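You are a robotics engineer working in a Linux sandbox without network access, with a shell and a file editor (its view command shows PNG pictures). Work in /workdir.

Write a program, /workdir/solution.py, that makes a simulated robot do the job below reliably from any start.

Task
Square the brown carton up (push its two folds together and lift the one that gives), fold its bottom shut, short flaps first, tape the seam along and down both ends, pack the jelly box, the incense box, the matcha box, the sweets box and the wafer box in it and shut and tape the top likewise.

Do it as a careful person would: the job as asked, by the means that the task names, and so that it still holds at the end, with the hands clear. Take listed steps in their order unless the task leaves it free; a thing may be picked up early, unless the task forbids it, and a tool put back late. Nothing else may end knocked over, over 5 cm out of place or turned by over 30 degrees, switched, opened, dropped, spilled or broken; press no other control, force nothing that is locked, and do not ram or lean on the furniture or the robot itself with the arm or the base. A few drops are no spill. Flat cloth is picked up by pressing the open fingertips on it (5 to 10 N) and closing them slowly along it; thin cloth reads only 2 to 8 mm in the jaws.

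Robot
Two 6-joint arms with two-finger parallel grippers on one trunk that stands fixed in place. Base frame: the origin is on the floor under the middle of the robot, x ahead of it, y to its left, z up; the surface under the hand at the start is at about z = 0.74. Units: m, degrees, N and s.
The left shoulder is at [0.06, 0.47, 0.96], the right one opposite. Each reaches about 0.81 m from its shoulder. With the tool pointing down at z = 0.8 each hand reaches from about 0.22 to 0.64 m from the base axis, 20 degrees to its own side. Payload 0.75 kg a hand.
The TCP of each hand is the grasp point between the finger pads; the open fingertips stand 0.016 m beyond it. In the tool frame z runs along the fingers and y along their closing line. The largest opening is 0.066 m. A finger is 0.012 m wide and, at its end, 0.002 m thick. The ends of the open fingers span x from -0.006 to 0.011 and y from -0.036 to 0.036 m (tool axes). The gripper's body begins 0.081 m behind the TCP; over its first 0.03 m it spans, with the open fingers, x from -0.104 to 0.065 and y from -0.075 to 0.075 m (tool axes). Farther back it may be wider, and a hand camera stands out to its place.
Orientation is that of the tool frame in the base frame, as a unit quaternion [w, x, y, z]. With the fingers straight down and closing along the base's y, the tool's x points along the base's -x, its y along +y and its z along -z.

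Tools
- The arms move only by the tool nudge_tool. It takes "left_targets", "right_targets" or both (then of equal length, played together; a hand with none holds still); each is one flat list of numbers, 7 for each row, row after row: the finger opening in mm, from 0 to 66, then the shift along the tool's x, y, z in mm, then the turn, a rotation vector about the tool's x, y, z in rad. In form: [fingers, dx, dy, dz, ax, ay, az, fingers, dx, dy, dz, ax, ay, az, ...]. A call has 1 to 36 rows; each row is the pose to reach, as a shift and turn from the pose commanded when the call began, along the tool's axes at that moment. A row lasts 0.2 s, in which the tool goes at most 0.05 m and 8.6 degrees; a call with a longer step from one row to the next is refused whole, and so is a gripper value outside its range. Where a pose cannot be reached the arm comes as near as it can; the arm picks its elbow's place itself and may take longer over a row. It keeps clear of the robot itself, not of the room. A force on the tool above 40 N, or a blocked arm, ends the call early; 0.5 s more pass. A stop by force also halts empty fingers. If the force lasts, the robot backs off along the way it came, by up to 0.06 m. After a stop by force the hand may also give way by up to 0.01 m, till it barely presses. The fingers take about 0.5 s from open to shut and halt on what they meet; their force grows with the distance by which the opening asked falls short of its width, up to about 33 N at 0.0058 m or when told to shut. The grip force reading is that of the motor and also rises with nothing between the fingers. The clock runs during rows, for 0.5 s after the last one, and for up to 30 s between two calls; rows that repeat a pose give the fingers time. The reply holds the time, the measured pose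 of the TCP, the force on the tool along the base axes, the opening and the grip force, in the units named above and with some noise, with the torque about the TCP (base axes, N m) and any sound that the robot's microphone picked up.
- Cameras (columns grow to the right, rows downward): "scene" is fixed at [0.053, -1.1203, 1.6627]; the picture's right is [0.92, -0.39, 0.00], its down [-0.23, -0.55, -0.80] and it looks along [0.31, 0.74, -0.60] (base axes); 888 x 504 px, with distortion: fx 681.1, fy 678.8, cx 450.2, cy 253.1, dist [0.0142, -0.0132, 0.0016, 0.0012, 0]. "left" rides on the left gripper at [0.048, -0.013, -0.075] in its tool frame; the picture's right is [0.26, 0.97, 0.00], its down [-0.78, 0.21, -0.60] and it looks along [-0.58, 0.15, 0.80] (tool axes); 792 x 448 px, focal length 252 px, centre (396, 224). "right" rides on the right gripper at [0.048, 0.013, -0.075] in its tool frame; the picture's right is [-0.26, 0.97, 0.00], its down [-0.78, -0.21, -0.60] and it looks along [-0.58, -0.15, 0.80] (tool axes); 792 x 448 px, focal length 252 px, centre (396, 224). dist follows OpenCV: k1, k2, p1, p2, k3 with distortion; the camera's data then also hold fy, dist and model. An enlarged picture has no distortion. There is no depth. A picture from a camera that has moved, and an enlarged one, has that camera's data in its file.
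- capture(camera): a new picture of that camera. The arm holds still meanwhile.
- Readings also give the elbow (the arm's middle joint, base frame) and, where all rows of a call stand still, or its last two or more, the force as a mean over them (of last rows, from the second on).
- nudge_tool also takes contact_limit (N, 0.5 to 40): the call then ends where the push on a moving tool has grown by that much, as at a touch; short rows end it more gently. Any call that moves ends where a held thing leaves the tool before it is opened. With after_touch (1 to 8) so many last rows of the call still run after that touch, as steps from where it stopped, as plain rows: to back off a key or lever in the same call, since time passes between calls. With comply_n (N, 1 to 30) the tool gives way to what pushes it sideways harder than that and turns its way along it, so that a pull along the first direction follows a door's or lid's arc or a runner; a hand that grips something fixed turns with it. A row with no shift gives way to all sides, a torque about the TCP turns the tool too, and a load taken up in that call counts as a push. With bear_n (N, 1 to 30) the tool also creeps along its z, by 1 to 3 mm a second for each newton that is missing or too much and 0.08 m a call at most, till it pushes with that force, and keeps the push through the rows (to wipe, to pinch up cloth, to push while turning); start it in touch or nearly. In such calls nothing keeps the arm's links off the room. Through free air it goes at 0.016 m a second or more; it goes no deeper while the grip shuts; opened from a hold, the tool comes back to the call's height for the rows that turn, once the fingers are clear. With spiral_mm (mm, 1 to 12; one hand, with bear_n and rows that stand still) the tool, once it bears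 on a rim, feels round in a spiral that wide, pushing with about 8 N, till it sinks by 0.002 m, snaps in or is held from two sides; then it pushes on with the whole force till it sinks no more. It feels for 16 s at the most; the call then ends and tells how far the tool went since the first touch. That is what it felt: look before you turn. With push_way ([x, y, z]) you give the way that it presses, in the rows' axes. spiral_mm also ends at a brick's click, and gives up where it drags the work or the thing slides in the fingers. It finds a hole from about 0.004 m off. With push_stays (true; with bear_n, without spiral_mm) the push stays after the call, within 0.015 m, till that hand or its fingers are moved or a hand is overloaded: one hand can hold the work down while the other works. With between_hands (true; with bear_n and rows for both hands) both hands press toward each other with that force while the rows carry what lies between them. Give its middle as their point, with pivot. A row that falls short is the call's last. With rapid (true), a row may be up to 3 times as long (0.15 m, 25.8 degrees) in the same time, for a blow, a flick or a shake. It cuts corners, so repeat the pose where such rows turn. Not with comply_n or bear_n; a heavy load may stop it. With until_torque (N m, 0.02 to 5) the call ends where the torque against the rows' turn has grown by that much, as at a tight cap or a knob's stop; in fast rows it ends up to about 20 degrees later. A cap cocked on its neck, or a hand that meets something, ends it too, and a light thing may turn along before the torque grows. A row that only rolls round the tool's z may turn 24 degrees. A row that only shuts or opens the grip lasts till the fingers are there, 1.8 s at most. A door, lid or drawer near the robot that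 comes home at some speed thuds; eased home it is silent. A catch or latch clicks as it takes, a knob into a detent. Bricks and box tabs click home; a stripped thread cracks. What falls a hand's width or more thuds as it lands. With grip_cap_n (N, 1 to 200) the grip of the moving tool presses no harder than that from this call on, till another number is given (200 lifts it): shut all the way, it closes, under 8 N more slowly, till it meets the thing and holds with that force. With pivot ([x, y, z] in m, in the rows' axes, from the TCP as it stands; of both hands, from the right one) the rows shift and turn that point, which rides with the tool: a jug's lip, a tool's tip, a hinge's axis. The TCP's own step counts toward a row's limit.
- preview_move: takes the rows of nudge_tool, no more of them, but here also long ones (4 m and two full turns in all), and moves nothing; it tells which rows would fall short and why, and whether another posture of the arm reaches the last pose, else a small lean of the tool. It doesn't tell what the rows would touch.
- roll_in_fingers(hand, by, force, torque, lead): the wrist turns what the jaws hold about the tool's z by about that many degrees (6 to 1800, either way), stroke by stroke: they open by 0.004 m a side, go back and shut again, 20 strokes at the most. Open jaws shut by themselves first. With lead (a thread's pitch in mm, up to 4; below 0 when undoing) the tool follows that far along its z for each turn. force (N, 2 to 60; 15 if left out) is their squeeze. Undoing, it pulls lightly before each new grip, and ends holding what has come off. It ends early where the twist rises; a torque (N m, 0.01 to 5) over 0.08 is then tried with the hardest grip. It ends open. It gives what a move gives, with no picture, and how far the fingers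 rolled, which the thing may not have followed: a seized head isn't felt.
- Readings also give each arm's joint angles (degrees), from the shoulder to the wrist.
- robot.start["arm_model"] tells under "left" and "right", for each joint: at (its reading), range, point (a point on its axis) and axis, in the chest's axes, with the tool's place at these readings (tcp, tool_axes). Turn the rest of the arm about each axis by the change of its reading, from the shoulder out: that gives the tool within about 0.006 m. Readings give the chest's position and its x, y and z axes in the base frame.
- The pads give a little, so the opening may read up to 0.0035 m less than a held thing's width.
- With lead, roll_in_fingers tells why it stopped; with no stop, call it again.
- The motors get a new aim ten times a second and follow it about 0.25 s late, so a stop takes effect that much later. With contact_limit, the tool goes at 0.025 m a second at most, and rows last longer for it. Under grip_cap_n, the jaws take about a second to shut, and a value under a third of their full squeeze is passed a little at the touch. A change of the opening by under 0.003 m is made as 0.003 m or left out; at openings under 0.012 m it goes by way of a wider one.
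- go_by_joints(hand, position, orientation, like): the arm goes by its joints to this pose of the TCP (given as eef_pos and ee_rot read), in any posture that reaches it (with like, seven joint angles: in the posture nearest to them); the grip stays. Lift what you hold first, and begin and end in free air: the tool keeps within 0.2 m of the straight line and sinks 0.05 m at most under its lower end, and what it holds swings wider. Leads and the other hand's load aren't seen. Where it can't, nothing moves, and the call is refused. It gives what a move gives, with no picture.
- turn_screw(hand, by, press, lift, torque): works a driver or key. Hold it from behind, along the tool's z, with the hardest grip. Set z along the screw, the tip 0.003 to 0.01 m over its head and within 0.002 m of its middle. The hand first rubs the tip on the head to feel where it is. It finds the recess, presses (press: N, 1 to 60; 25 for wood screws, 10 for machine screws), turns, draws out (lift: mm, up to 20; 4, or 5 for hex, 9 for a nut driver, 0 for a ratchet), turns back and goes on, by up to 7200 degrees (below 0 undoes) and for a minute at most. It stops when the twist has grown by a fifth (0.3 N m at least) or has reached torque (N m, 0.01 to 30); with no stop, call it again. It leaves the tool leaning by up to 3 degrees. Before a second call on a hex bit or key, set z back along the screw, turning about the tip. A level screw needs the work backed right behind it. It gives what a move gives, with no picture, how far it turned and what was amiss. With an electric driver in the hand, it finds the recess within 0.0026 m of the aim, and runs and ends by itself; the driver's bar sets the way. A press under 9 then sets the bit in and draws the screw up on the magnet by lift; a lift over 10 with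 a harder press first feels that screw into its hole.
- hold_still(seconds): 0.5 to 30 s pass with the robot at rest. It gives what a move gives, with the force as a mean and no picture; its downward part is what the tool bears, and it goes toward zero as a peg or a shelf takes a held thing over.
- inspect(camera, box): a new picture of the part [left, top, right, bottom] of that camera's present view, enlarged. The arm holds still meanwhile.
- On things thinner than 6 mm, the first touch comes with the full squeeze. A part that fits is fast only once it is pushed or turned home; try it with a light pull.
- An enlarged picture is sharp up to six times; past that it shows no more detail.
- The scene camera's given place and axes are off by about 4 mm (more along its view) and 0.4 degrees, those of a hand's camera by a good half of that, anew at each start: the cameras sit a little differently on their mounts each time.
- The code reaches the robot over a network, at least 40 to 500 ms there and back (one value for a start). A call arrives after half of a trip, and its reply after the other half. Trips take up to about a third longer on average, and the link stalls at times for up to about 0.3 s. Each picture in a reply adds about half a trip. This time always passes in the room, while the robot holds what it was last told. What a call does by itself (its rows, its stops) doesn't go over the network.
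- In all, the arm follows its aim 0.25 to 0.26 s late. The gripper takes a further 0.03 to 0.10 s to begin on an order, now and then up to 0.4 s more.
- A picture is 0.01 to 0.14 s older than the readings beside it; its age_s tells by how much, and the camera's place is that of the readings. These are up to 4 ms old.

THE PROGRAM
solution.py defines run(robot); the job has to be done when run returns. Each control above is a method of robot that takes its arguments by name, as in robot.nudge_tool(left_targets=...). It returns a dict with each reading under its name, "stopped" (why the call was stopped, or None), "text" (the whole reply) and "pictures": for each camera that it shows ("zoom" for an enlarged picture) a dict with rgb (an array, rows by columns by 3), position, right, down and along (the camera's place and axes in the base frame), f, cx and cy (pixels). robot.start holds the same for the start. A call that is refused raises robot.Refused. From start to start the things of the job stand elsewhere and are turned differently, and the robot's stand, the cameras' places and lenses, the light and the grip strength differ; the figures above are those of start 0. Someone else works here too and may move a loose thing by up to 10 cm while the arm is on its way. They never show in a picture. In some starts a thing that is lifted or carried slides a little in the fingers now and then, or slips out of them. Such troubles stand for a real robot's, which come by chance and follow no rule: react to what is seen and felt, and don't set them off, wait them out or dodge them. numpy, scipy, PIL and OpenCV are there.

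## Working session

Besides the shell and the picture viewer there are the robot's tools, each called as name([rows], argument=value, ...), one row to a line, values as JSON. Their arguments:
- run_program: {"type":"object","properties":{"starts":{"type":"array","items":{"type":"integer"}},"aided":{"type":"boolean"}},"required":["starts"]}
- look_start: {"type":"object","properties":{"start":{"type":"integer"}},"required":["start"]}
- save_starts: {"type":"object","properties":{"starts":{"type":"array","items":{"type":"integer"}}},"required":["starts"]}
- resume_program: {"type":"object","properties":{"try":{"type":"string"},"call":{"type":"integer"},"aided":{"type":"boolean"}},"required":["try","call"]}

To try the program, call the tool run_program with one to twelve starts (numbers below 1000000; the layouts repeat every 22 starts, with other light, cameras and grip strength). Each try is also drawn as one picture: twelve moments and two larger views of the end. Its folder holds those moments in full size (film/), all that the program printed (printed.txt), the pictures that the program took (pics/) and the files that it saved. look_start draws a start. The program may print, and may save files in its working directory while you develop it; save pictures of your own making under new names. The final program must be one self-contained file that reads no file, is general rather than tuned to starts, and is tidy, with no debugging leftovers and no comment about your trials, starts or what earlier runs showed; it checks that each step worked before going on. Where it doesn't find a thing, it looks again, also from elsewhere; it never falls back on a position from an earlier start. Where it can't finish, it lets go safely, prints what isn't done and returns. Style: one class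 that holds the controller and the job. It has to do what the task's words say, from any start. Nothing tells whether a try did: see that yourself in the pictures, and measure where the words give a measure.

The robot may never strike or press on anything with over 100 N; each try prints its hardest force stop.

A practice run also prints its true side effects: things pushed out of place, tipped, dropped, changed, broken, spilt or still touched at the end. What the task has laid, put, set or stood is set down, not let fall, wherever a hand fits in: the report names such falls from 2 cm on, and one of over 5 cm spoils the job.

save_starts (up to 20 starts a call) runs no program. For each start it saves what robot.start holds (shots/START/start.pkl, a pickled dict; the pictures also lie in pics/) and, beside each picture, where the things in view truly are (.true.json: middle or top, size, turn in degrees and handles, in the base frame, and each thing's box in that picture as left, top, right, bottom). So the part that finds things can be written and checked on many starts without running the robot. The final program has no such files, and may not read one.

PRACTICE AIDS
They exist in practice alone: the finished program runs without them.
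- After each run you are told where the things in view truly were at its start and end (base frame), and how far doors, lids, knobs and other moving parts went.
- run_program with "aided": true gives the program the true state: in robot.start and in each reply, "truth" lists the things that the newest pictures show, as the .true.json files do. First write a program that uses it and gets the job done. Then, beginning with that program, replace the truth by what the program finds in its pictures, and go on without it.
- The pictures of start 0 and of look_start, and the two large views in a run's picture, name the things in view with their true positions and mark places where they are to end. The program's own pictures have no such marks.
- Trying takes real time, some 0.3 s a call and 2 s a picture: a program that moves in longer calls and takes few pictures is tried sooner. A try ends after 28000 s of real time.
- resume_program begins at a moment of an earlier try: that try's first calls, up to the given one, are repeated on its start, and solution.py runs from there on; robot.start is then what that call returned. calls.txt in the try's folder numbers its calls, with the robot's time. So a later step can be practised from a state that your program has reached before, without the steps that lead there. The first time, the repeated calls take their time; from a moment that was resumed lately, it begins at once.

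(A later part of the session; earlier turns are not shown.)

```bash
cd /workdir && cat src/a_geometry.py
```

```text
"""Square up a carton, shut and tape its bottom, pack five boxes, shut and tape its top.

Lengths are in metres and angles in degrees. A pose is a 4 x 4 matrix in the base frame.
"""
import contextlib
import functools
import heapq
import itertools
import math
from types import SimpleNamespace

import cv2
import numpy as np
from scipy.ndimage import gaussian_filter1d
from scipy.optimize import least_squares
from scipy.spatial import cKDTree
from scipy.spatial.transform import Rotation

X, Y, Z = np.eye(3)
TABLE = 0.74


# ---------------------------------------------------------------- geometry

def vec(*values):
    return np.array(values, float)


def norm(v):
    return math.sqrt(np.dot(v, v))


def unit(v):
    return v / norm(v)


def cross(a, b):
    return vec(a[1] * b[2] - a[2] * b[1], a[2] * b[0] - a[0] * b[2], a[0] * b[1] - a[1] * b[0])


def sin(angle):
    return math.sin(math.radians(angle))


def cos(angle):
    return math.cos(math.radians(angle))


def wrap(angle, period=360):
    return (angle + period / 2) % period - period / 2


def heading(angle):
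    return vec(cos(angle), sin(angle), 0)


def bearing(v):
    return math.degrees(math.atan2(v[1], v[0]))


def spin(rotation_vector):
    return cv2.Rodrigues(np.radians(rotation_vector))[0]


def spin_of(rotation):
    return np.degrees(cv2.Rodrigues(np.ascontiguousarray(rotation))[0].ravel())


def about_y(angle):
    c, s = cos(angle), sin(angle)
    return np.array([[c, 0, s], [0, 1, 0], [-s, 0, c]])


def about_z(angle):
    c, s = cos(angle), sin(angle)
    return np.array([[c, -s, 0], [s, c, 0], [0, 0, 1]])


def axes(z, x):
    """The rotation with this z axis whose x axis is nearest to the given one."""
    z = unit(z)
    x = unit(x - z * (x @ z))
    return np.array([x, cross(z, x), z]).T


def leaning(side, tilt):
    """Fingers down, with the hand tilted toward the level direction on which its camera is."""
    return axes(-Z * cos(tilt) - side * sin(tilt), side * cos(tilt) - Z * sin(tilt))


def pose(position, rotation=np.eye(3)):
    result = np.eye(4)
    result[:3, :3], result[:3, 3] = rotation, position
    return result


def level(x, y, yaw, z=TABLE):
    return pose((x, y, z), about_z(yaw))


def inverse(frame):
    return pose(-frame[:3, 3] @ frame[:3, :3], frame[:3, :3].T)


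def apply(frame, points):
    return points @ frame[:3, :3].T + frame[:3, 3]


def shifted(frame, shift):
    return pose(frame[:3, 3] + shift, frame[:3, :3])


def tips_at(point, rotation, beyond=0.014):
    """The tool pose that has the finger tips at this point."""
    return pose(point - rotation[:, 2] * beyond, rotation)


def offset(a, b):
    """The shift and the turn from pose a to pose b, along the axes of a."""
    return (b[:3, 3] - a[:3, 3]) @ a[:3, :3], spin_of(a[:3, :3].T @ b[:3, :3])


def between(a, b, count):
    """So many evenly spaced poses after a, ending with b."""
    shift, turn = offset(a, b)
    return [a @ pose(shift * k / count, spin(turn * k / count)) for k in range(1, count + 1)]


def steps(a, b, shift_step, turn_step):
    shift, turn = offset(a, b)
    return max(1, math.ceil(max(norm(shift) / shift_step, norm(turn) / turn_step) - 1e-6))


def filled(way):
    """The way with poses put in, so that they lie close together."""
    return way[:1] + [tool for a, b in zip(way, way[1:])
                      for tool in between(a, b, steps(a, b, 0.02, 7))]


# ---------------------------------------------------------------- the arms

HANDS = ('left', 'right')
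OTHER = {'left': 'right', 'right': 'left'}
SIDE = {'left': -1, 'right': 1}
SHOULDER = {'left': vec(0.06, 0.47, 0.96), 'right': vec(0.06, -0.47, 0.96)}
UPPER_ARM, FOREARM, HAND_LENGTH = vec(0.0596, 0, 0.3), 0.3, 0.1998
LOWER_LIMITS = vec(-175, -104, 2, -175, -105, -175)
UPPER_LIMITS = vec(175, 70, 178, 175, 126, 175)
JOINT_FRICTION = vec(0.13, 0.8, 0.38, 0.12, 0.18, 0.2)
HOME = vec(0, -25, 115, 0, 85, 0)
ASIDE = vec(70, -25, 115, 0, 85, 0)
WIDE = 0.066


def links(hand, joints):
    """The frames of the upper arm, the forearm and the tool."""
    side = SIDE[hand]
    upper = about_z(side * joints[0]) @ about_y(joints[1])
    fore = upper @ about_y(joints[2])
    tool = fore @ about_z(side * joints[3]) @ about_y(joints[4]) @ about_z(side * joints[5])
    elbow = SHOULDER[hand] + upper @ UPPER_ARM
    tcp = elbow + fore[:, 2] * FOREARM + tool[:, 2] * HAND_LENGTH
    return pose(SHOULDER[hand], upper), pose(elbow, fore), pose(tcp, tool)


def solve(hand, tool):
    """Both postures of the wrist for a tool pose, or none if it is too far away."""
    side, upper = SIDE[hand], norm(UPPER_ARM)
    wrist = tool[:3, 3] - tool[:3, 2] * HAND_LENGTH - SHOULDER[hand]
    c = (wrist @ wrist - upper ** 2 - FOREARM ** 2) / (2 * upper * FOREARM)
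    if abs(c) > 1:
        return []
    bend, crank = math.degrees(math.acos(c)), bearing(UPPER_ARM[::-2])
    waist = bearing(wrist)
    shoulder = (bearing((wrist[2], norm(wrist[:2]))) - crank
                - bearing((upper + FOREARM * c, FOREARM * sin(bend))))
    m = (about_z(waist) @ about_y(shoulder + bend + crank)).T @ tool[:3, :3]
    roll, pitch = bearing(m[:2, 2]), bearing((m[2, 2], norm(m[:2, 2])))
    twist = bearing((-m[2, 0], m[2, 1]))
    return [vec(side * waist, shoulder, bend + crank, wrap(side * roll + half), sign * pitch,
                wrap(side * twist + half)) for sign, half in ((1, 0), (-1, 180))]


def slack(hand, joints):
    """How far a posture is from the joints' ends and the robot's body; 2 mm count as a degree."""
    wrist = apply(links(hand, joints)[1], FOREARM * Z)
    radius = norm((wrist - SHOULDER[hand])[:2])
    room = min(max(wrist[0] - 0.22, wrist[2] - 0.885), max(radius - 0.26, wrist[2] - 0.95),
               radius - 0.15)
    return min((joints - LOWER_LIMITS).min(), (UPPER_LIMITS - joints).min(), joints[2] - 25,
               150 - joints[2], room * 500)


def sag(hand, joints):
    """How far each joint gives under the arm's own weight."""
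    upper, fore, tool = (frame[:3, :3] for frame in links(hand, joints))
    side, weight = SIDE[hand], tool[:, 2] - 0.17 * tool[:, 0]
    loads = ((upper[:, 1], 0.2 * weight + 0.65 * fore[:, 2] + 0.95 * upper @ unit(UPPER_ARM)),
             (upper[:, 1], 0.1 * weight + 0.38 * fore[:, 2]),
             (side * fore[:, 2], 0.43 * weight),
             (fore @ about_z(side * joints[3])[:, 1], 0.22 * weight),
             (side * tool[:, 2], 0.3 * weight))
    return vec(0, *(cross(lever, -Z) @ axis for axis, lever in loads))


def lattice(near, far, counts):
    """Points that fill the solid between two rectangles (z, x0, x1, y0, y1), given in mm."""
    layers = np.linspace(near, far, counts[2]) / 1000
    return np.array([(x, y, z) for z, x0, x1, y0, y1 in layers
                     for x in np.linspace(x0, x1, counts[0])
                     for y in np.linspace(y0, y1, counts[1])])


@functools.lru_cache(None)
def hand_hulls(hand, opening):
    """The convex pieces of a hand in its tool frame: fingers, rail, bracket, camera, wrist."""
    gap, camera = opening * 500, 13 * SIDE[hand]
    finger = lattice((16, -3, 9, gap, gap + 2.5), (-58, -29, 29, gap + 7, gap + 33), (2, 2, 8))
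    root = lattice((-58, -29, 29, gap + 7, gap + 33), (-80, -29, 29, gap + 7, gap + 41), (2, 2, 2))
    return [finger, finger * (1, -1, 1), root, root * (1, -1, 1),
            lattice((-78, -22, 22, -75, 75), (-110, -22, 22, -75, 75), (2, 7, 2)),
            lattice((-95, -104, -20, -26, 26), (-130, -104, -20, -26, 26), (4, 2, 2)),
            lattice((-72, 42, 65, camera - 14, camera + 14), (-110, 20, 65, -27, 27), (2, 2, 2)),
            lattice((-110, -35, 35, -35, 35), (-220, -35, 35, -35, 35), (2, 2, 4))]


UPPER_ARM_HULL = lattice((0, -35, 35, -45, 45), (330, -35, 90, -45, 45), (2, 2, 8))
FOREARM_HULL = lattice((0, -35, 35, -45, 45), (300, -30, 30, -35, 35), (2, 2, 8))


# ---------------------------------------------------------------- the things
# A shape is a list of parts. A part is a block, or a disc if it is round, around its pose.

def part(frame, size, colour=None, round_=False):
    return SimpleNamespace(pose=frame, size=tuple(size), colour=colour, round=round_)


def placed(frame, shape):
    return [part(frame @ p.pose, p.size, p.colour, p.round) for p in shape]


def outline_points(shape, count=2):
    grid = np.array(list(itertools.product(np.linspace(-0.5, 0.5, count), repeat=3)))
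    return np.concatenate([apply(p.pose, grid * p.size) for p in shape])


def envelope(frame, shape):
    """The smallest block along the axes of the frame that holds the shape."""
    points = apply(inverse(frame), outline_points(shape))
    low, high = points.min(0), points.max(0)
    return part(frame @ pose((low + high) / 2), high - low)


def distance(points, shape):
    """How far the nearest of the points is outside the shape."""
    return min((float((np.abs(apply(inverse(p.pose), points)) - np.divide(p.size, 2)).max(1).min())
                for p in shape), default=1.0)


LENGTH, WIDTH, BOARD, FLAP = 0.22, 0.15, 0.0035, 0.076
LONG_HINGE, SHORT_HINGE = 0.0505, 0.0465
FLAT = 2.0
ON_FLAPS, UPRIGHT = TABLE + LONG_HINGE + FLAP, TABLE + 0.0525
BENCH = vec(0.36, 0, -90)


def carton_shape(corner=90.0, flaps=(0,) * 8):
    """The carton around its middle: x along it, z toward the first four flaps.

    The walls go round from the one at -y; corner is the angle between the first two.
    A flap's angle is 0 when it goes straight on from its wall and 90 when it is shut.
    """
    slant = heading(corner) * WIDTH / 2
    folds = [a * X * LENGTH / 2 + b * slant for a, b in ((-1, -1), (1, -1), (1, 1), (-1, 1))]
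    walls, lids = [], [[], []]
    for k in range(4):
        start, end = folds[k], folds[(k + 1) % 4]
        along, length = unit(end - start), norm(end - start)
        inward, hinge = cross(Z, along), SHORT_HINGE if k % 2 else LONG_HINGE
        middle = (start + end) / 2
        walls.append(part(pose(middle - inward * BOARD / 2, axes(inward, along)),
                          (length, 2 * hinge, BOARD), 'carton'))
        for end_index, up in enumerate((Z, -Z)):
            angle = flaps[4 * end_index + k]
            out, face = up * cos(angle) + inward * sin(angle), inward * cos(angle) - up * sin(angle)
            centre = middle + up * hinge + out * FLAP / 2 - face * BOARD / 2
            lids[end_index].append(part(pose(centre, axes(face, along)),
                                        (length - 0.007, FLAP, BOARD), 'carton'))
    return walls + lids[0] + lids[1]


def lying(x, y, yaw, corner):
    """The carton's frame when it lies on its first wall, whose middle is at x, y."""
    slant = heading(corner) * WIDTH / 2
    return level(x, y, yaw) @ pose((slant[0], 0, slant[1] + BOARD), axes(-Y, X))


def lying_carton(values):
    """The lying carton for x, y, yaw and, unless it is flat, its corner angle."""
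    corner = values[3] if len(values) > 3 else FLAT
    return placed(lying(*values[:3], corner), carton_shape(corner))


BOXES = {'jelly': (0.110, 0.042, 0.032), 'incense': (0.100, 0.038, 0.028),
         'matcha': (0.075, 0.050, 0.038), 'sweets': (0.070, 0.048, 0.032),
         'wafer': (0.085, 0.050, 0.036)}
SLOTS = {name: vec(0.298 + 0.068 * k, 0.21, 90)
         for k, name in enumerate(('sweets', 'jelly', 'matcha', 'incense', 'wafer'))}


def box_shape(name, size):
    """A box around its middle, with its label round the middle of its length."""
    return [part(pose(X * size[0] * place), (size[0] * share, *size[1:]), colour) for
            place, share, colour in ((0, 0.62, 'label'), (-0.405, 0.19, name), (0.405, 0.19, name))]


def lying_box(name, size, values):
    return placed(level(*values, TABLE + size[2] / 2), box_shape(name, size))


# The tape gun around the middle of its handle: x toward its nose, y toward its roll.
GUN_HEIGHT = 0.029
ROLLER = vec(0.235, -0.034, 0)
GUN = [part(pose((0.001, 0, 0)), (0.122, 0.02, 0.029), 'red'),
       part(pose((0.1296, 0.026, 0)), (0.107, 0.107, 0.05), 'tape', True),
       part(pose((0.1296, 0.026, 0)), (0.071, 0.071, 0.051), 'red', True)]
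GUN_NOSE = [part(pose((0.2, -0.025, 0)), (0.095, 0.045, 0.056))]


def lying_gun(values):
    return placed(level(*values, TABLE + GUN_HEIGHT), GUN)


def standing_card(values):
    """The instruction card, which leans back from its foot at x, y."""
    return [part(level(*values) @ pose((0, 0, 0), about_y(30)) @ pose((0.01, 0, 0.152)),
                 (0.02, 0.42, 0.304), 'label')]
```

```bash
cd /workdir && cat src/a_vision.py
```

```text
# ---------------------------------------------------------------- pictures

# Hue and warmth against the table, and how far each may be off.
COLOURS = {'carton': (0.095, 0.02, 0.055, 0.25), 'label': (0.11, -0.37, 0.15, 0.2),
           'jelly': (1.0, -0.25, 0.33, 0.3), 'incense': (0.23, -1.1, 0.3, 0.42),
           'matcha': (-0.68, -0.35, 0.33, 0.3), 'sweets': (0.56, -0.16, 0.2, 0.25),
           'wafer': (-0.43, 0.7, 0.22, 0.33), 'red': (0.95, 0.65, 0.4, 0.38),
           'tape': (-0.12, 0.67, 0.17, 0.3)}


def camera_frame(shot):
    return pose(shot['position'], np.array([shot['right'], shot['down'], shot['along']]).T)


def pixels(view, local):
    """Where points, given in the camera's frame, fall in the picture."""
    flat = local[..., :2] / np.maximum(local[..., 2:], 1e-3)
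    if view.dist is not None:
        squared = np.minimum((flat * flat).sum(-1, keepdims=True), 1.5)
        flat = flat * (1 + view.dist[0] * squared + view.dist[1] * squared ** 2)
    return flat * view.focal + view.centre


def project(view, points):
    return pixels(view, apply(inverse(view.pose), points))


def sample(image, places):
    """The image's values at these pixel places, not a number outside of it."""
    flat = places.reshape(-1, 2).astype(np.float32) - 0.5
    grid = np.resize(flat, (len(flat) // 1000 + 1, 1000, 2))
    values = cv2.remap(image, grid, None, cv2.INTER_LINEAR, borderValue=(math.nan,) * 4)
    return values.reshape((-1,) + image.shape[2:])[:len(flat)].reshape(
        places.shape[:-1] + image.shape[2:])


def develop(view, hulls):
    """Add the picture's logarithm and its tint (hue, warmth), blanked where hulls cover it."""
    mask = np.zeros(view.rgb.shape[:2], np.uint8)
    for hull in hulls:
        local = apply(inverse(view.pose), hull)
        local = local[local[:, 2] > 0.008]
        if len(local) > 2:
            corners = np.clip(pixels(view, local), -5000, 5000).astype(np.int32)
            cv2.fillConvexPoly(mask, cv2.convexHull(corners), 1)
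    view.log = np.log(view.rgb.astype(np.float32) + 6)
    view.log[cv2.dilate(mask, np.ones((9, 9), np.uint8)) > 0] = math.nan
    view.tint = cv2.GaussianBlur(view.log, (0, 0), 1.0) @ np.float32([[1, 1], [-1.9, 0], [0.9, -1]])
    return view


def table_tints(view, shape):
    """The tints of the places on the table that the shape leaves in view."""
    spots = lattice((TABLE * 1000, 300, 620, -750, 250), (0,) * 5, (20, 60, 1))
    tints = sample(view.tint, project(view, spots[~hidden(view.pose[:3, 3], spots, shape)]))
    return tints[np.isfinite(tints[:, 0])]


def commonest(tints):
    """The table's tint, which has the lowest hue of all that is large among these."""
    return np.median(tints[np.abs(tints[:, 0] - np.percentile(tints[:, 0], 30)) < 0.04], axis=0)


def likeness(tints, colours):
    """How well each tint, taken against the table's, goes with a row from COLOURS."""
    return np.exp(-0.5 * (((tints - colours[..., :2]) / colours[..., 2:]) ** 2).sum(-1) ** 2)


@functools.lru_cache(None)
def rim(size, round_):
    """Rows of a point on the rim of a face, the way out of the face there and its normal."""
    half, rows = np.divide(size, 2), []
    if round_:
        return np.array([(heading(angle) * half + Z * half, heading(angle), Z)
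                         for angle in range(0, 360, 10)])
    for a, b, c in itertools.permutations(range(3)):
        if min(size[b], size[c]) > 0.01:
            normal, out, along = np.eye(3)[[a, b, c]]
            spots = np.linspace(0.004 - half[c], half[c] - 0.004, int(size[c] / 0.008) + 1)
            rows += [((i * normal + k * out) * half + along * spot, k * out, i * normal)
                     for i in (1, -1) for k in (1, -1) for spot in spots]
    return np.array(rows)


def rims(shape):
    """The rim points of all the parts, with their ways out and their normals."""
    rows = [rim(tuple(np.round(p.size, 4)), p.round) @ p.pose[:3, :3].T for p in shape]
    points = np.concatenate([row[:, 0] + p.pose[:3, 3] for row, p in zip(rows, shape)])
    rows = np.concatenate(rows)
    return points, rows[:, 1], rows[:, 2]


def hidden(eyes, points, shape):
    """Which of the points a part of the shape hides from the eye."""
    covered = np.zeros(len(points), bool)
    for p in shape:
        back, half = inverse(p.pose), np.multiply(p.size, (0.37, 0.37, 0.5) if p.round else 0.5)
        start = apply(back, eyes)
        ray = apply(back, points) - start + 1e-12
        a, b = (-half - start) / ray, (half - start) / ray
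        near, far = np.minimum(a, b).max(1), np.maximum(a, b).min(1)
        covered |= (near < far) & (near < 1) & (far > 0)
    return covered


def seen_rims(view, shape, others):
    """The numbers of the rim points that show as an edge in the view."""
    points, outs, normals = rims(shape)
    eye = view.pose[:3, 3]
    sight = eye - points
    chosen = np.flatnonzero((sight * normals).sum(1) > 0.2 * np.linalg.norm(sight, axis=1))
    points, outs, normals = points[chosen], outs[chosen], normals[chosen]
    beyond = points + 0.002 * outs - 0.0015 * normals
    return chosen[~hidden(eye, points - 0.001 * outs + 0.0005 * normals, shape + others)
                  & ~hidden(beyond + 1e-5, beyond, shape)]


def colour_scores(view, shape, others, motions, margin):
    """For each motion of the shape, how well the picture has its colours and only inside of it."""
    chosen = seen_rims(view, shape, others)
    chosen = chosen[::len(chosen) // 160 + 1]
    points, outs, _ = (rows[chosen] for rows in rims(shape))
    colours = np.concatenate([[COLOURS[p.colour]] * len(rims([p])[0]) for p in shape])[chosen]
    eye, outside = view.pose[:3, 3], points + margin * outs
    free = ~hidden(eye, 3 * outside - 2 * eye, shape)
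    points = np.r_[points - min(margin, 0.007) * outs, outside[free]].astype(np.float32)
    colours = np.r_[colours, colours[free]].astype(np.float32)
    signs = np.r_[np.ones(len(free)), -np.ones(free.sum())] / max(len(free), 1)
    scores = []
    for some in np.array_split((inverse(view.pose) @ motions).astype(np.float32),
                               len(motions) // 1000 + 1):
        local = points @ some[:, :3, :3].transpose(0, 2, 1) + some[:, None, :3, 3]
        like = likeness(sample(view.tint, pixels(view, local)) - view.table, colours)
        scores.append(np.nan_to_num(like - 0.3 * (signs > 0)) @ signs)
    return np.concatenate(scores)


def search(model, guess, reach, step, views, others=()):
    """The best colour score on a grid of x, y and yaw, the first three of the model's values."""
    xs, ys, yaws = (guess[k] + step[k] * np.arange(-(reach[k] // step[k]), reach[k] // step[k] + 1)
                    for k in range(3))
    places = np.array(list(itertools.product(xs, ys)))
    motions = np.tile(np.eye(4), (len(places), 1, 1))
    motions[:, :2, 3] = places - guess[:2]
    best = (-1, guess)
    for yaw in yaws:
        shape = model(vec(*guess[:2], yaw, *guess[3:]))
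        scores = sum(colour_scores(view, shape, list(others), motions, max(0.004, 0.7 * step[0]))
                     for view in views)
        if scores.max() > best[0]:
            best = (scores.max(), vec(*places[scores.argmax()], yaw, *guess[3:]))
    return best


def match_edges(view, shape, others, window):
    """For the rim points in view, the first clear edge that a path out of the face crosses."""
    chosen = seen_rims(view, shape, others)
    points, outs, normals = (rows[chosen] for rows in rims(shape))
    places = project(view, points)
    along = project(view, points + 1e-3 * np.cross(normals, outs)) - places
    along /= np.linalg.norm(along, axis=1, keepdims=True) + 1e-9
    across = along[:, ::-1] * (1, -1)
    across *= np.sign(((project(view, points + 1e-3 * outs) - places) * across).sum(1))[:, None]
    scale = view.focal[0] / norm(shape[0].pose[:3, 3] - view.pose[:3, 3])
    half = max(window * scale, 2.0) + 1
    track = np.arange(-half, half + 0.01, 0.5)
    line = places[:, None] + across[:, None] * track[:, None]
    profile = sum(sample(view.log, line + k * along[:, None]) for k in (-1.5, 0, 1.5)) / 3
    clear = np.isfinite(profile).all((1, 2))
    slope = 2 * np.linalg.norm(
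        gaussian_filter1d(np.nan_to_num(profile), 1.0, axis=1, order=1, mode='nearest'), axis=2)
    before, here, after = slope[:, :-2], slope[:, 1:-1], slope[:, 2:]
    peaks = (here > before) & (here >= after) & (here > np.maximum(0.05, 0.3 * slope.max(1))[:, None])
    found = np.flatnonzero(clear & peaks.any(1))
    at = found, peaks[found].argmax(1)
    step = track[at[1] + 1] + 0.25 * (before - after)[at] / (before - 2 * here + after)[at]
    return SimpleNamespace(view=view, chosen=chosen[found], across=across[found], scale=scale,
                           places=places[found] + across[found] * step[:, None], tried=clear.sum())


def misses(match, points):
    return ((project(match.view, points[match.chosen]) - match.places) * match.across).sum(1)


def fit(model, guess, spread, views, others=(), windows=(0.008, 0.005, 0.003, 0.002)):
    """Fit the shape model(values) to the edges in the views, from a guess with this spread.

    Gives the values, their information matrix, and how many rim points were looked at and
    what share of these lie on an edge.
    """
    guess, spread = np.array(guess, float), np.array(spread, float)
    scaled = np.zeros(len(guess))
    for window in windows:
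        shape = model(guess + scaled * spread)
        matches = [match_edges(view, shape, list(others), window) for view in views]

        def residuals(trial):
            points = rims(model(guess + trial * spread))[0]
            return np.concatenate([misses(m, points) / max(window * m.scale / 5, 0.6)
                                   for m in matches] + [trial])
        solution = least_squares(residuals, scaled, loss='cauchy', max_nfev=12)
        scaled = solution.x
    tried, good = sum(m.tried for m in matches), (np.abs(solution.fun[:-len(guess)]) < 2).sum()
    return SimpleNamespace(values=guess + scaled * spread, tried=tried, share=good / max(tried, 1),
                           information=solution.jac.T @ solution.jac / np.outer(spread, spread))


def locate(model, guess, reach, views, others=(), step=0.012):
    """Search by colour, coarsely and finely, and then fit the edges."""
    turn = math.degrees(step / norm(vec(*envelope(np.eye(4), model(0 * guess)).size[:2]))) * 2
    _, guess = search(model, guess, reach, (step, step, turn), views, others)
    score, guess = search(model, guess, (step, step, turn), (0.003, 0.003, turn / 4), views, others)
    found = fit(model, guess, (0.004, 0.004, 4), views, others, (0.005, 0.003, 0.002))
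    found.score = score
    return found
```

```bash
cd /workdir && cat src/b_control.py
```

```text
class Packer:
    """The controller of both arms and their cameras, and the job."""

    def __init__(self, robot):
        self.robot = robot
        self.reply = robot.start
        self.random = np.random.default_rng(0)
        self.things, self.boxes = {}, {}
        self.scene_error = np.eye(4)
        self.tints = {camera: np.zeros((0, 2)) for camera in HANDS + ('scene',)}
        self.arms = {}
        for hand in HANDS:
            joints, camera = self.read_joints(hand), robot.start['pictures'][hand]
            self.arms[hand] = SimpleNamespace(
                joints=joints, rub=np.zeros(6), command=self.read_tool(hand), exact=False,
                opening=WIDE, load=[], errors=np.zeros(18),
                mount=inverse(self.read_tool(hand)) @ camera_frame(camera))

    # ------------------------------------------------------------ readings and kinematics

    def read_joints(self, hand):
        return np.delete(vec(*self.reply[hand + '_joint angles']), 2)

    def read_tool(self, hand):
        rotation = Rotation.from_quat(np.roll(self.reply[hand + '_ee_rot'], -1)).as_matrix()
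        return pose(self.reply[hand + '_eef_pos'], rotation)

    def read_opening(self, hand):
        return self.reply[hand + '_opening']

    @staticmethod
    def base_error(hand, errors):
        return pose(SHOULDER[hand] + errors[9:12], spin(errors[6:9])) @ pose(-SHOULDER[hand])

    def true_tool(self, hand, joints, errors=None):
        """Where the tool truly is when the joints read like this."""
        errors = self.arms[hand].errors if errors is None else errors
        return self.base_error(hand, errors) @ links(hand, joints + errors[:6])[2]

    def aim(self, hand):
        return self.true_tool(hand, self.arms[hand].joints)

    def tool(self, hand):
        joints = self.read_joints(hand)
        return self.true_tool(hand, joints) @ inverse(links(hand, joints)[2]) @ self.read_tool(hand)

    def postures(self, hand, tool):
        errors = self.arms[hand].errors
        return [joints - errors[:6]
                for joints in solve(hand, inverse(self.base_error(hand, errors)) @ tool)]

    def trace(self, hand, joints, poses):
        """The postures that follow the poses from this one on, or None where there is a break."""
        path, least = [], min(slack(hand, joints) - 0.5, 0)
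        for tool in poses:
            options = self.postures(hand, tool)
            if not options:
                return None
            nearest = min(options, key=lambda option: np.abs(option - joints).max())
            if np.abs(nearest - joints).max() > 70 or slack(hand, nearest) < least:
                return None
            joints = nearest
            path.append(joints)
        return path

    def entry(self, hand, way):
        """The slack along a way of poses and the posture in which it is best begun."""
        options = []
        for joints in self.postures(hand, way[0]):
            path = self.trace(hand, joints, filled(way))
            if path:
                least = min(min(slack(hand, q), abs(q[4])) for q in path)
                travel = np.abs(joints - self.arms[hand].joints).max()
                options.append((min(least, 12) - travel / 60, least, joints))
        return max(options, key=lambda option: option[0])[1:] if options else (-1, None)

    # ------------------------------------------------------------ motion

    def call(self, control, **arguments):
        try:
            reply = getattr(self.robot, control)(**arguments)
        except self.robot.Refused as refusal:
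            raise RuntimeError(f'{control} was refused: {refusal}') from refusal
        if 'left_eef_pos' in reply:
            self.reply = reply
        return reply

    def wait(self, seconds):
        self.call('hold_still', seconds=seconds)

    @staticmethod
    def command_for(hand, joints, rub):
        """The posture to ask for, so that the soft joints come to rest in the given one."""
        return joints - sag(hand, joints) + rub * JOINT_FRICTION

    def lose_track(self, hand):
        """After a stop the robot holds the measured pose instead of the one asked for."""
        arm = self.arms[hand]
        arm.joints, arm.command, arm.exact = self.read_joints(hand), self.read_tool(hand), False

    def jump(self, hand, joints):
        """Go to a posture by the joints, which also ties the commanded pose down again."""
        arm = self.arms[hand]
        rub = np.clip(arm.rub + (joints - arm.joints) / 0.15, -1, 1)
        asked = self.command_for(hand, joints, rub)
        command = links(hand, asked)[2]
        reply = self.call('go_by_joints', hand=hand, position=command[:3, 3].tolist(),
                          orientation=np.roll(Rotation.from_matrix(command[:3, :3]).as_quat(),
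                                              1).tolist(),
                          like=np.insert(asked, 2, 0).tolist())
        if reply['stopped']:
            self.lose_track(hand)
            raise RuntimeError(f'the {hand} arm was stopped: {reply["stopped"]}')
        arm.joints, arm.rub, arm.command, arm.exact = joints, rub, command, True

    def play(self, paths, **options):
        """Run through equally long lists of postures, a row of 0.2 s for each."""
        last = {hand: (self.arms[hand].joints, self.arms[hand].command) for hand in paths}
        rubs = {hand: self.arms[hand].rub for hand in paths}
        begin, rows = {hand: last[hand][1] for hand in paths}, []
        for postures in zip(*paths.values()):
            commands = {}
            for hand, joints in zip(paths, postures):
                rubs[hand] = np.clip(rubs[hand] + (joints - last[hand][0]) / 0.15, -1, 1)
                commands[hand] = links(hand, self.command_for(hand, joints, rubs[hand]))[2]
            count = max(steps(last[hand][1], commands[hand], 0.048, 8.3) for hand in paths)
            rows += zip(*(between(last[hand][1], commands[hand], count) for hand in paths))
            last = {hand: (joints, commands[hand]) for hand, joints in zip(paths, postures)}
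        for first in range(0, len(rows), 36):
            targets = {}
            for hand, poses in zip(paths, zip(*rows[first:first + 36])):
                targets[hand + '_targets'] = [
                    float(value) for shift, turn in (offset(begin[hand], tool) for tool in poses)
                    for value in (self.arms[hand].opening * 1000, *shift * 1000, *np.radians(turn))]
                begin[hand] = poses[-1]
            reply = self.call('nudge_tool', **targets, **options)
            if reply['stopped'] or 'out of reach' in reply['text']:
                for hand in paths:
                    self.lose_track(hand)
                raise RuntimeError(f'a move was cut short: {reply["stopped"] or "out of reach"}')
        for hand in paths:
            arm = self.arms[hand]
            (arm.joints, arm.command), arm.rub = last[hand], rubs[hand]

    def follow(self, ways, speed=0.12, turn=30, hold=0):
        """Move the hands together in straight lines through their lists of poses."""
        ways = {hand: [self.aim(hand)] + list(way) for hand, way in ways.items()}
        counts = np.max([[steps(a, b, speed * 0.2, turn * 0.2) for a, b in zip(way, way[1:])]
                         for way in ways.values()], axis=0)
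        paths = {}
        for hand, way in ways.items():
            poses = [tool for a, b, count in zip(way, way[1:], counts)
                     for tool in between(a, b, count)]
            path = self.trace(hand, self.arms[hand].joints, poses)
            if path is None:
                raise RuntimeError(f'the {hand} hand cannot reach {way[-1][:3, 3].round(3)}')
            paths[hand] = path + path[-1:] * hold
        self.play(paths)

    def move(self, hand, *way, **options):
        self.follow({hand: way}, **options)

    def shift(self, hand, by, **options):
        self.move(hand, shifted(self.aim(hand), by), **options)

    def grip(self, hand, opening, **options):
        self.arms[hand].opening = opening
        self.play({hand: [self.arms[hand].joints] * 3}, **options)
        return self.read_opening(hand)

    # ------------------------------------------------------------ ways through free air

    def hulls(self, hand, joints, opening):
        upper, fore, _ = links(hand, joints)
        tool = self.true_tool(hand, joints)
        return ([apply(upper, UPPER_ARM_HULL), apply(fore, FOREARM_HULL)]
                + [apply(tool, hull) for hull in hand_hulls(hand, round(opening, 3))])

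    def arm_points(self, hand, joints, opening=None):
        arm = self.arms[hand]
        load = placed(self.true_tool(hand, joints), arm.load)
        return np.concatenate(self.hulls(hand, joints, arm.opening if opening is None else opening)
                              + [outline_points([p], 4) for p in load])

    def obstacles(self, *ignored):
        return [p for name, shape in self.things.items() if name not in ignored for p in shape]

    def room_for(self, hand, opening=None, ignored=(), alone=False):
        """A function that tells how much room the arm has in a posture."""
        other = cKDTree(self.arm_points(OTHER[hand], HOME if alone else self.arms[OTHER[hand]].joints))
        obstacles = self.obstacles(*ignored)

        def room(joints):
            points = self.arm_points(hand, joints, opening)
            return min(points[:, 2].min() - TABLE, distance(points, obstacles),
                       other.query(points, distance_upper_bound=0.1)[0].min() - 0.025,
                       slack(hand, joints) / 250)
        return room

    def is_open(self, hand, way, opening, ignored=(), least=0.002):
        """Whether the hand can follow the way with room to spare, once the other is at home."""
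        if not all(self.postures(hand, tool) for tool in way):
            return False
        spare, joints = self.entry(hand, way)
        room = self.room_for(hand, opening, ignored, alone=True)
        return spare > 1 and all(room(q) >= least
                                 for q in reversed(self.trace(hand, joints, filled(way))))

    def joint_line(self, hand, a, b):
        """Postures from a to b, close enough for one row each."""
        count = math.ceil(max(np.abs(b - a)[3:].max() / 8, np.abs(b - a)[:3].sum() / 6, 1))
        return list(np.linspace(a, b, count + 1)[1:])

    def route(self, hand, goal):
        """The corners of a short way to the goal posture that touches nothing."""
        start, room = self.arms[hand].joints, self.room_for(hand)
        ends = [(self.true_tool(hand, joints), room(joints)) for joints in (start, goal)]

        def is_free(joints):
            place = self.true_tool(hand, joints)[:3, 3]
            return room(joints) >= min(0.02, *(has - 0.003 + 0.15 * norm(place - tool[:3, 3])
                                               for tool, has in ends))

        nodes = [start, goal]
        for joints, (tool, _) in zip((start, goal), ends):
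            inward = unit((SHOULDER[hand] - tool[:3, 3]) * (1, 1, 0))
            for by in (0.06 * Z, 0.14 * Z, 0.1 * Z + 0.08 * inward, 0.22 * Z + 0.15 * inward,
                       -0.08 * tool[:3, 2]):
                nodes += self.trace(hand, joints, [shifted(tool, by)]) or []
            nodes += [np.r_[joints[0], HOME[1:3], joints[3:]], np.r_[HOME[:3], joints[3:]]]
        nodes += [start + (goal - start) * self.random.uniform()
                  + self.random.normal((0, -20, 0, 0, 0, 0), 20) for _ in range(25)]
        nodes[2:] = [joints for joints in nodes[2:] if abs(joints[4]) > 12]
        queue, reached = [(0.0, 0.0, (0,))], set()
        weights = vec(1, 1, 1, 0.5, 0.6, 0.3)
        while queue:
            _, cost, trail = heapq.heappop(queue)
            here = nodes[trail[-1]]
            if trail[-1] in reached or len(trail) > 1 and not all(
                    map(is_free, reversed(self.joint_line(hand, nodes[trail[-2]], here)))):
                continue
            if trail[-1] == 1:
                return [nodes[k] for k in trail]
            reached.add(trail[-1])
            for k in set(range(len(nodes))) - reached:
                further = cost + norm((nodes[k] - here) * weights) + 5
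                heapq.heappush(queue, (further + norm((goal - nodes[k]) * weights), further,
                                       trail + (k,)))
        raise RuntimeError(f'there is no free way for the {hand} arm')

    def travel(self, hand, goal, opening=None):
        """Go through free air to a posture. Only a move by the joints passes a straight wrist."""
        arm = self.arms[hand]
        arm.opening = arm.opening if opening is None else opening
        corners, path, straight = self.route(hand, goal), [], abs(arm.joints[4]) < 9
        for a, b in zip(corners, corners[1:]):
            for joints in self.joint_line(hand, a, b):
                if abs(joints[4]) < 9 and path:
                    self.play({hand: path})
                    path = []
                if abs(joints[4]) < 9:
                    straight = True
                elif straight:
                    self.jump(hand, joints)
                    straight = False
                else:
                    path.append(joints)
        if path or opening is not None and not straight:
            self.play({hand: path + [goal]})
        if straight or not arm.exact or np.abs(self.read_joints(hand) - goal).max() > 8:
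            self.jump(hand, goal)

    def enter(self, ways, opening=None):
        """Bring each hand to the first pose of its way, in a posture that can follow the way."""
        postures = {hand: self.entry(hand, way)[1] for hand, way in ways.items()}
        for hand, joints in postures.items():
            if joints is None:
                raise RuntimeError(f'the way from {ways[hand][0][:3, 3].round(3)} is out of '
                                   f'reach for the {hand} hand')
        for hand, joints in postures.items():
            self.travel(hand, joints, opening)

    def go_home(self, *hands, posture=HOME):
        for hand in hands:
            if np.abs(self.arms[hand].joints - posture).max() > 1:
                self.travel(hand, posture)

    def withdraw(self, hand):
        """Take a hand back and up, away from what it may touch."""
        tool = self.aim(hand)
        back, inward = -tool[:3, 2], unit((SHOULDER[hand] - tool[:3, 3]) * (1, 1, 0))
        for by in (0.08 * unit(back + Z), 0.08 * unit(back + Z + inward), 0.05 * Z, 0.04 * back):
            if self.trace(hand, self.arms[hand].joints, between(tool, shifted(tool, by), 4)):
                return self.shift(hand, by, speed=0.08)
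        return None

    def recover(self, trouble):
        """Set down what is held, let go and take both hands away from the work."""
        print('Trouble:', trouble)
        for hand in HANDS:
            arm = self.arms[hand]
            with contextlib.suppress(RuntimeError):
                if arm.load and self.read_opening(hand) > 0.002 + min(arm.load[0].size) / 2:
                    lowest = outline_points(placed(self.aim(hand), arm.load))[:, 2].min()
                    self.shift(hand, min(TABLE - lowest, 0) * Z, speed=0.05)
            arm.load = []
            with contextlib.suppress(RuntimeError):
                self.grip(hand, min(self.read_opening(hand) + 0.016, WIDE), grip_cap_n=200)
                if self.room_for(hand)(arm.joints) < 0.015:
                    self.withdraw(hand)

    # ------------------------------------------------------------ cameras

    def true_camera(self, hand, joints, given, errors=None):
        """Where a hand's camera truly is, from the place that the robot gives for it."""
        errors = self.arms[hand].errors if errors is None else errors
        return (self.true_tool(hand, joints, errors) @ inverse(links(hand, joints)[2]) @ given
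                @ pose(errors[15:], spin(errors[12:15])))

    def picture(self, camera):
        """A new picture, with the camera's true place and the arms masked out."""
        shot = self.call('capture', camera=camera)['pictures'][camera]
        view = SimpleNamespace(
            name=camera, given=camera_frame(shot), pose=camera_frame(shot), rgb=shot['rgb'],
            focal=vec(shot['f'], shot.get('fy', shot['f'])), centre=vec(shot['cx'], shot['cy']),
            dist=shot.get('dist'))
        if camera in HANDS:
            view.joints = self.read_joints(camera)
            view.pose = self.true_camera(camera, view.joints, view.given)
        else:
            view.pose = self.scene_error @ view.given
        hulls = []
        for hand in HANDS:
            pieces = self.hulls(hand, self.read_joints(hand), max(self.read_opening(hand), 0))
            hulls += pieces[:6] if hand == camera else pieces
        develop(view, hulls)
        if len(self.tints[camera]) < 4000:
            self.tints[camera] = np.r_[self.tints[camera], table_tints(view, self.obstacles('room'))]
        view.table = commonest(self.tints[camera])
        return view

    def viewpoints(self, hand, target, way, pitch, reach, spread=1.0, count=60):
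        """Free postures in which the camera looks at the target, each with its distance from
        the wish to look toward the bearing way, down by pitch and from so far away."""
        mount, room, found = self.arms[hand].mount, self.room_for(hand), []
        sight = axes(vec(0, -0.48, 1), X)
        for _ in range(count * 30):
            miss = self.random.normal(0, spread, 3)
            down = np.clip(pitch + 8 * miss[1], 30, 89)
            ray = heading(way + 15 * miss[0]) * cos(down) - Z * sin(down)
            eye = target - ray * reach * (1 + 0.07 * miss[2])
            camera = pose(eye, axes(ray, heading(self.random.uniform(0, 360))) @ sight.T)
            found += [(norm(miss), joints) for joints in self.postures(hand, camera @ inverse(mount))
                      if abs(joints[4]) > 15 and slack(hand, joints) > 6 and room(joints) > 0.024]
            if len(found) >= count:
                break
        return found

    def look(self, hand, target, way, pitch, reach, spread=1.0):
        """Take a picture of the target with a hand's camera."""
        arm = self.arms[hand]
        options = (self.viewpoints(hand, target, way, pitch, reach, spread)
                   or self.viewpoints(hand, target, way, pitch, reach * 1.3, 3.0))
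        if not options:
            raise RuntimeError(f'the {hand} hand finds no place from which to look')
        _, joints = min(options, key=lambda o: o[0] / spread + np.abs(o[1] - arm.joints).max() / 60)
        self.travel(hand, joints, None if arm.load else WIDE)
        return self.picture(hand)

    def overviews(self, *targets):
        """Pictures of the table from ever other places, each hand at home before the next."""
        self.go_home(*HANDS, posture=ASIDE)
        yield self.picture('scene')
        for target in targets:
            for hand in sorted(HANDS, key=lambda hand: norm(target - SHOULDER[hand])):
                self.go_home(OTHER[hand])
                yield self.look(hand, target, bearing(target - SHOULDER[hand]), 60, 0.45, 1.5)
```

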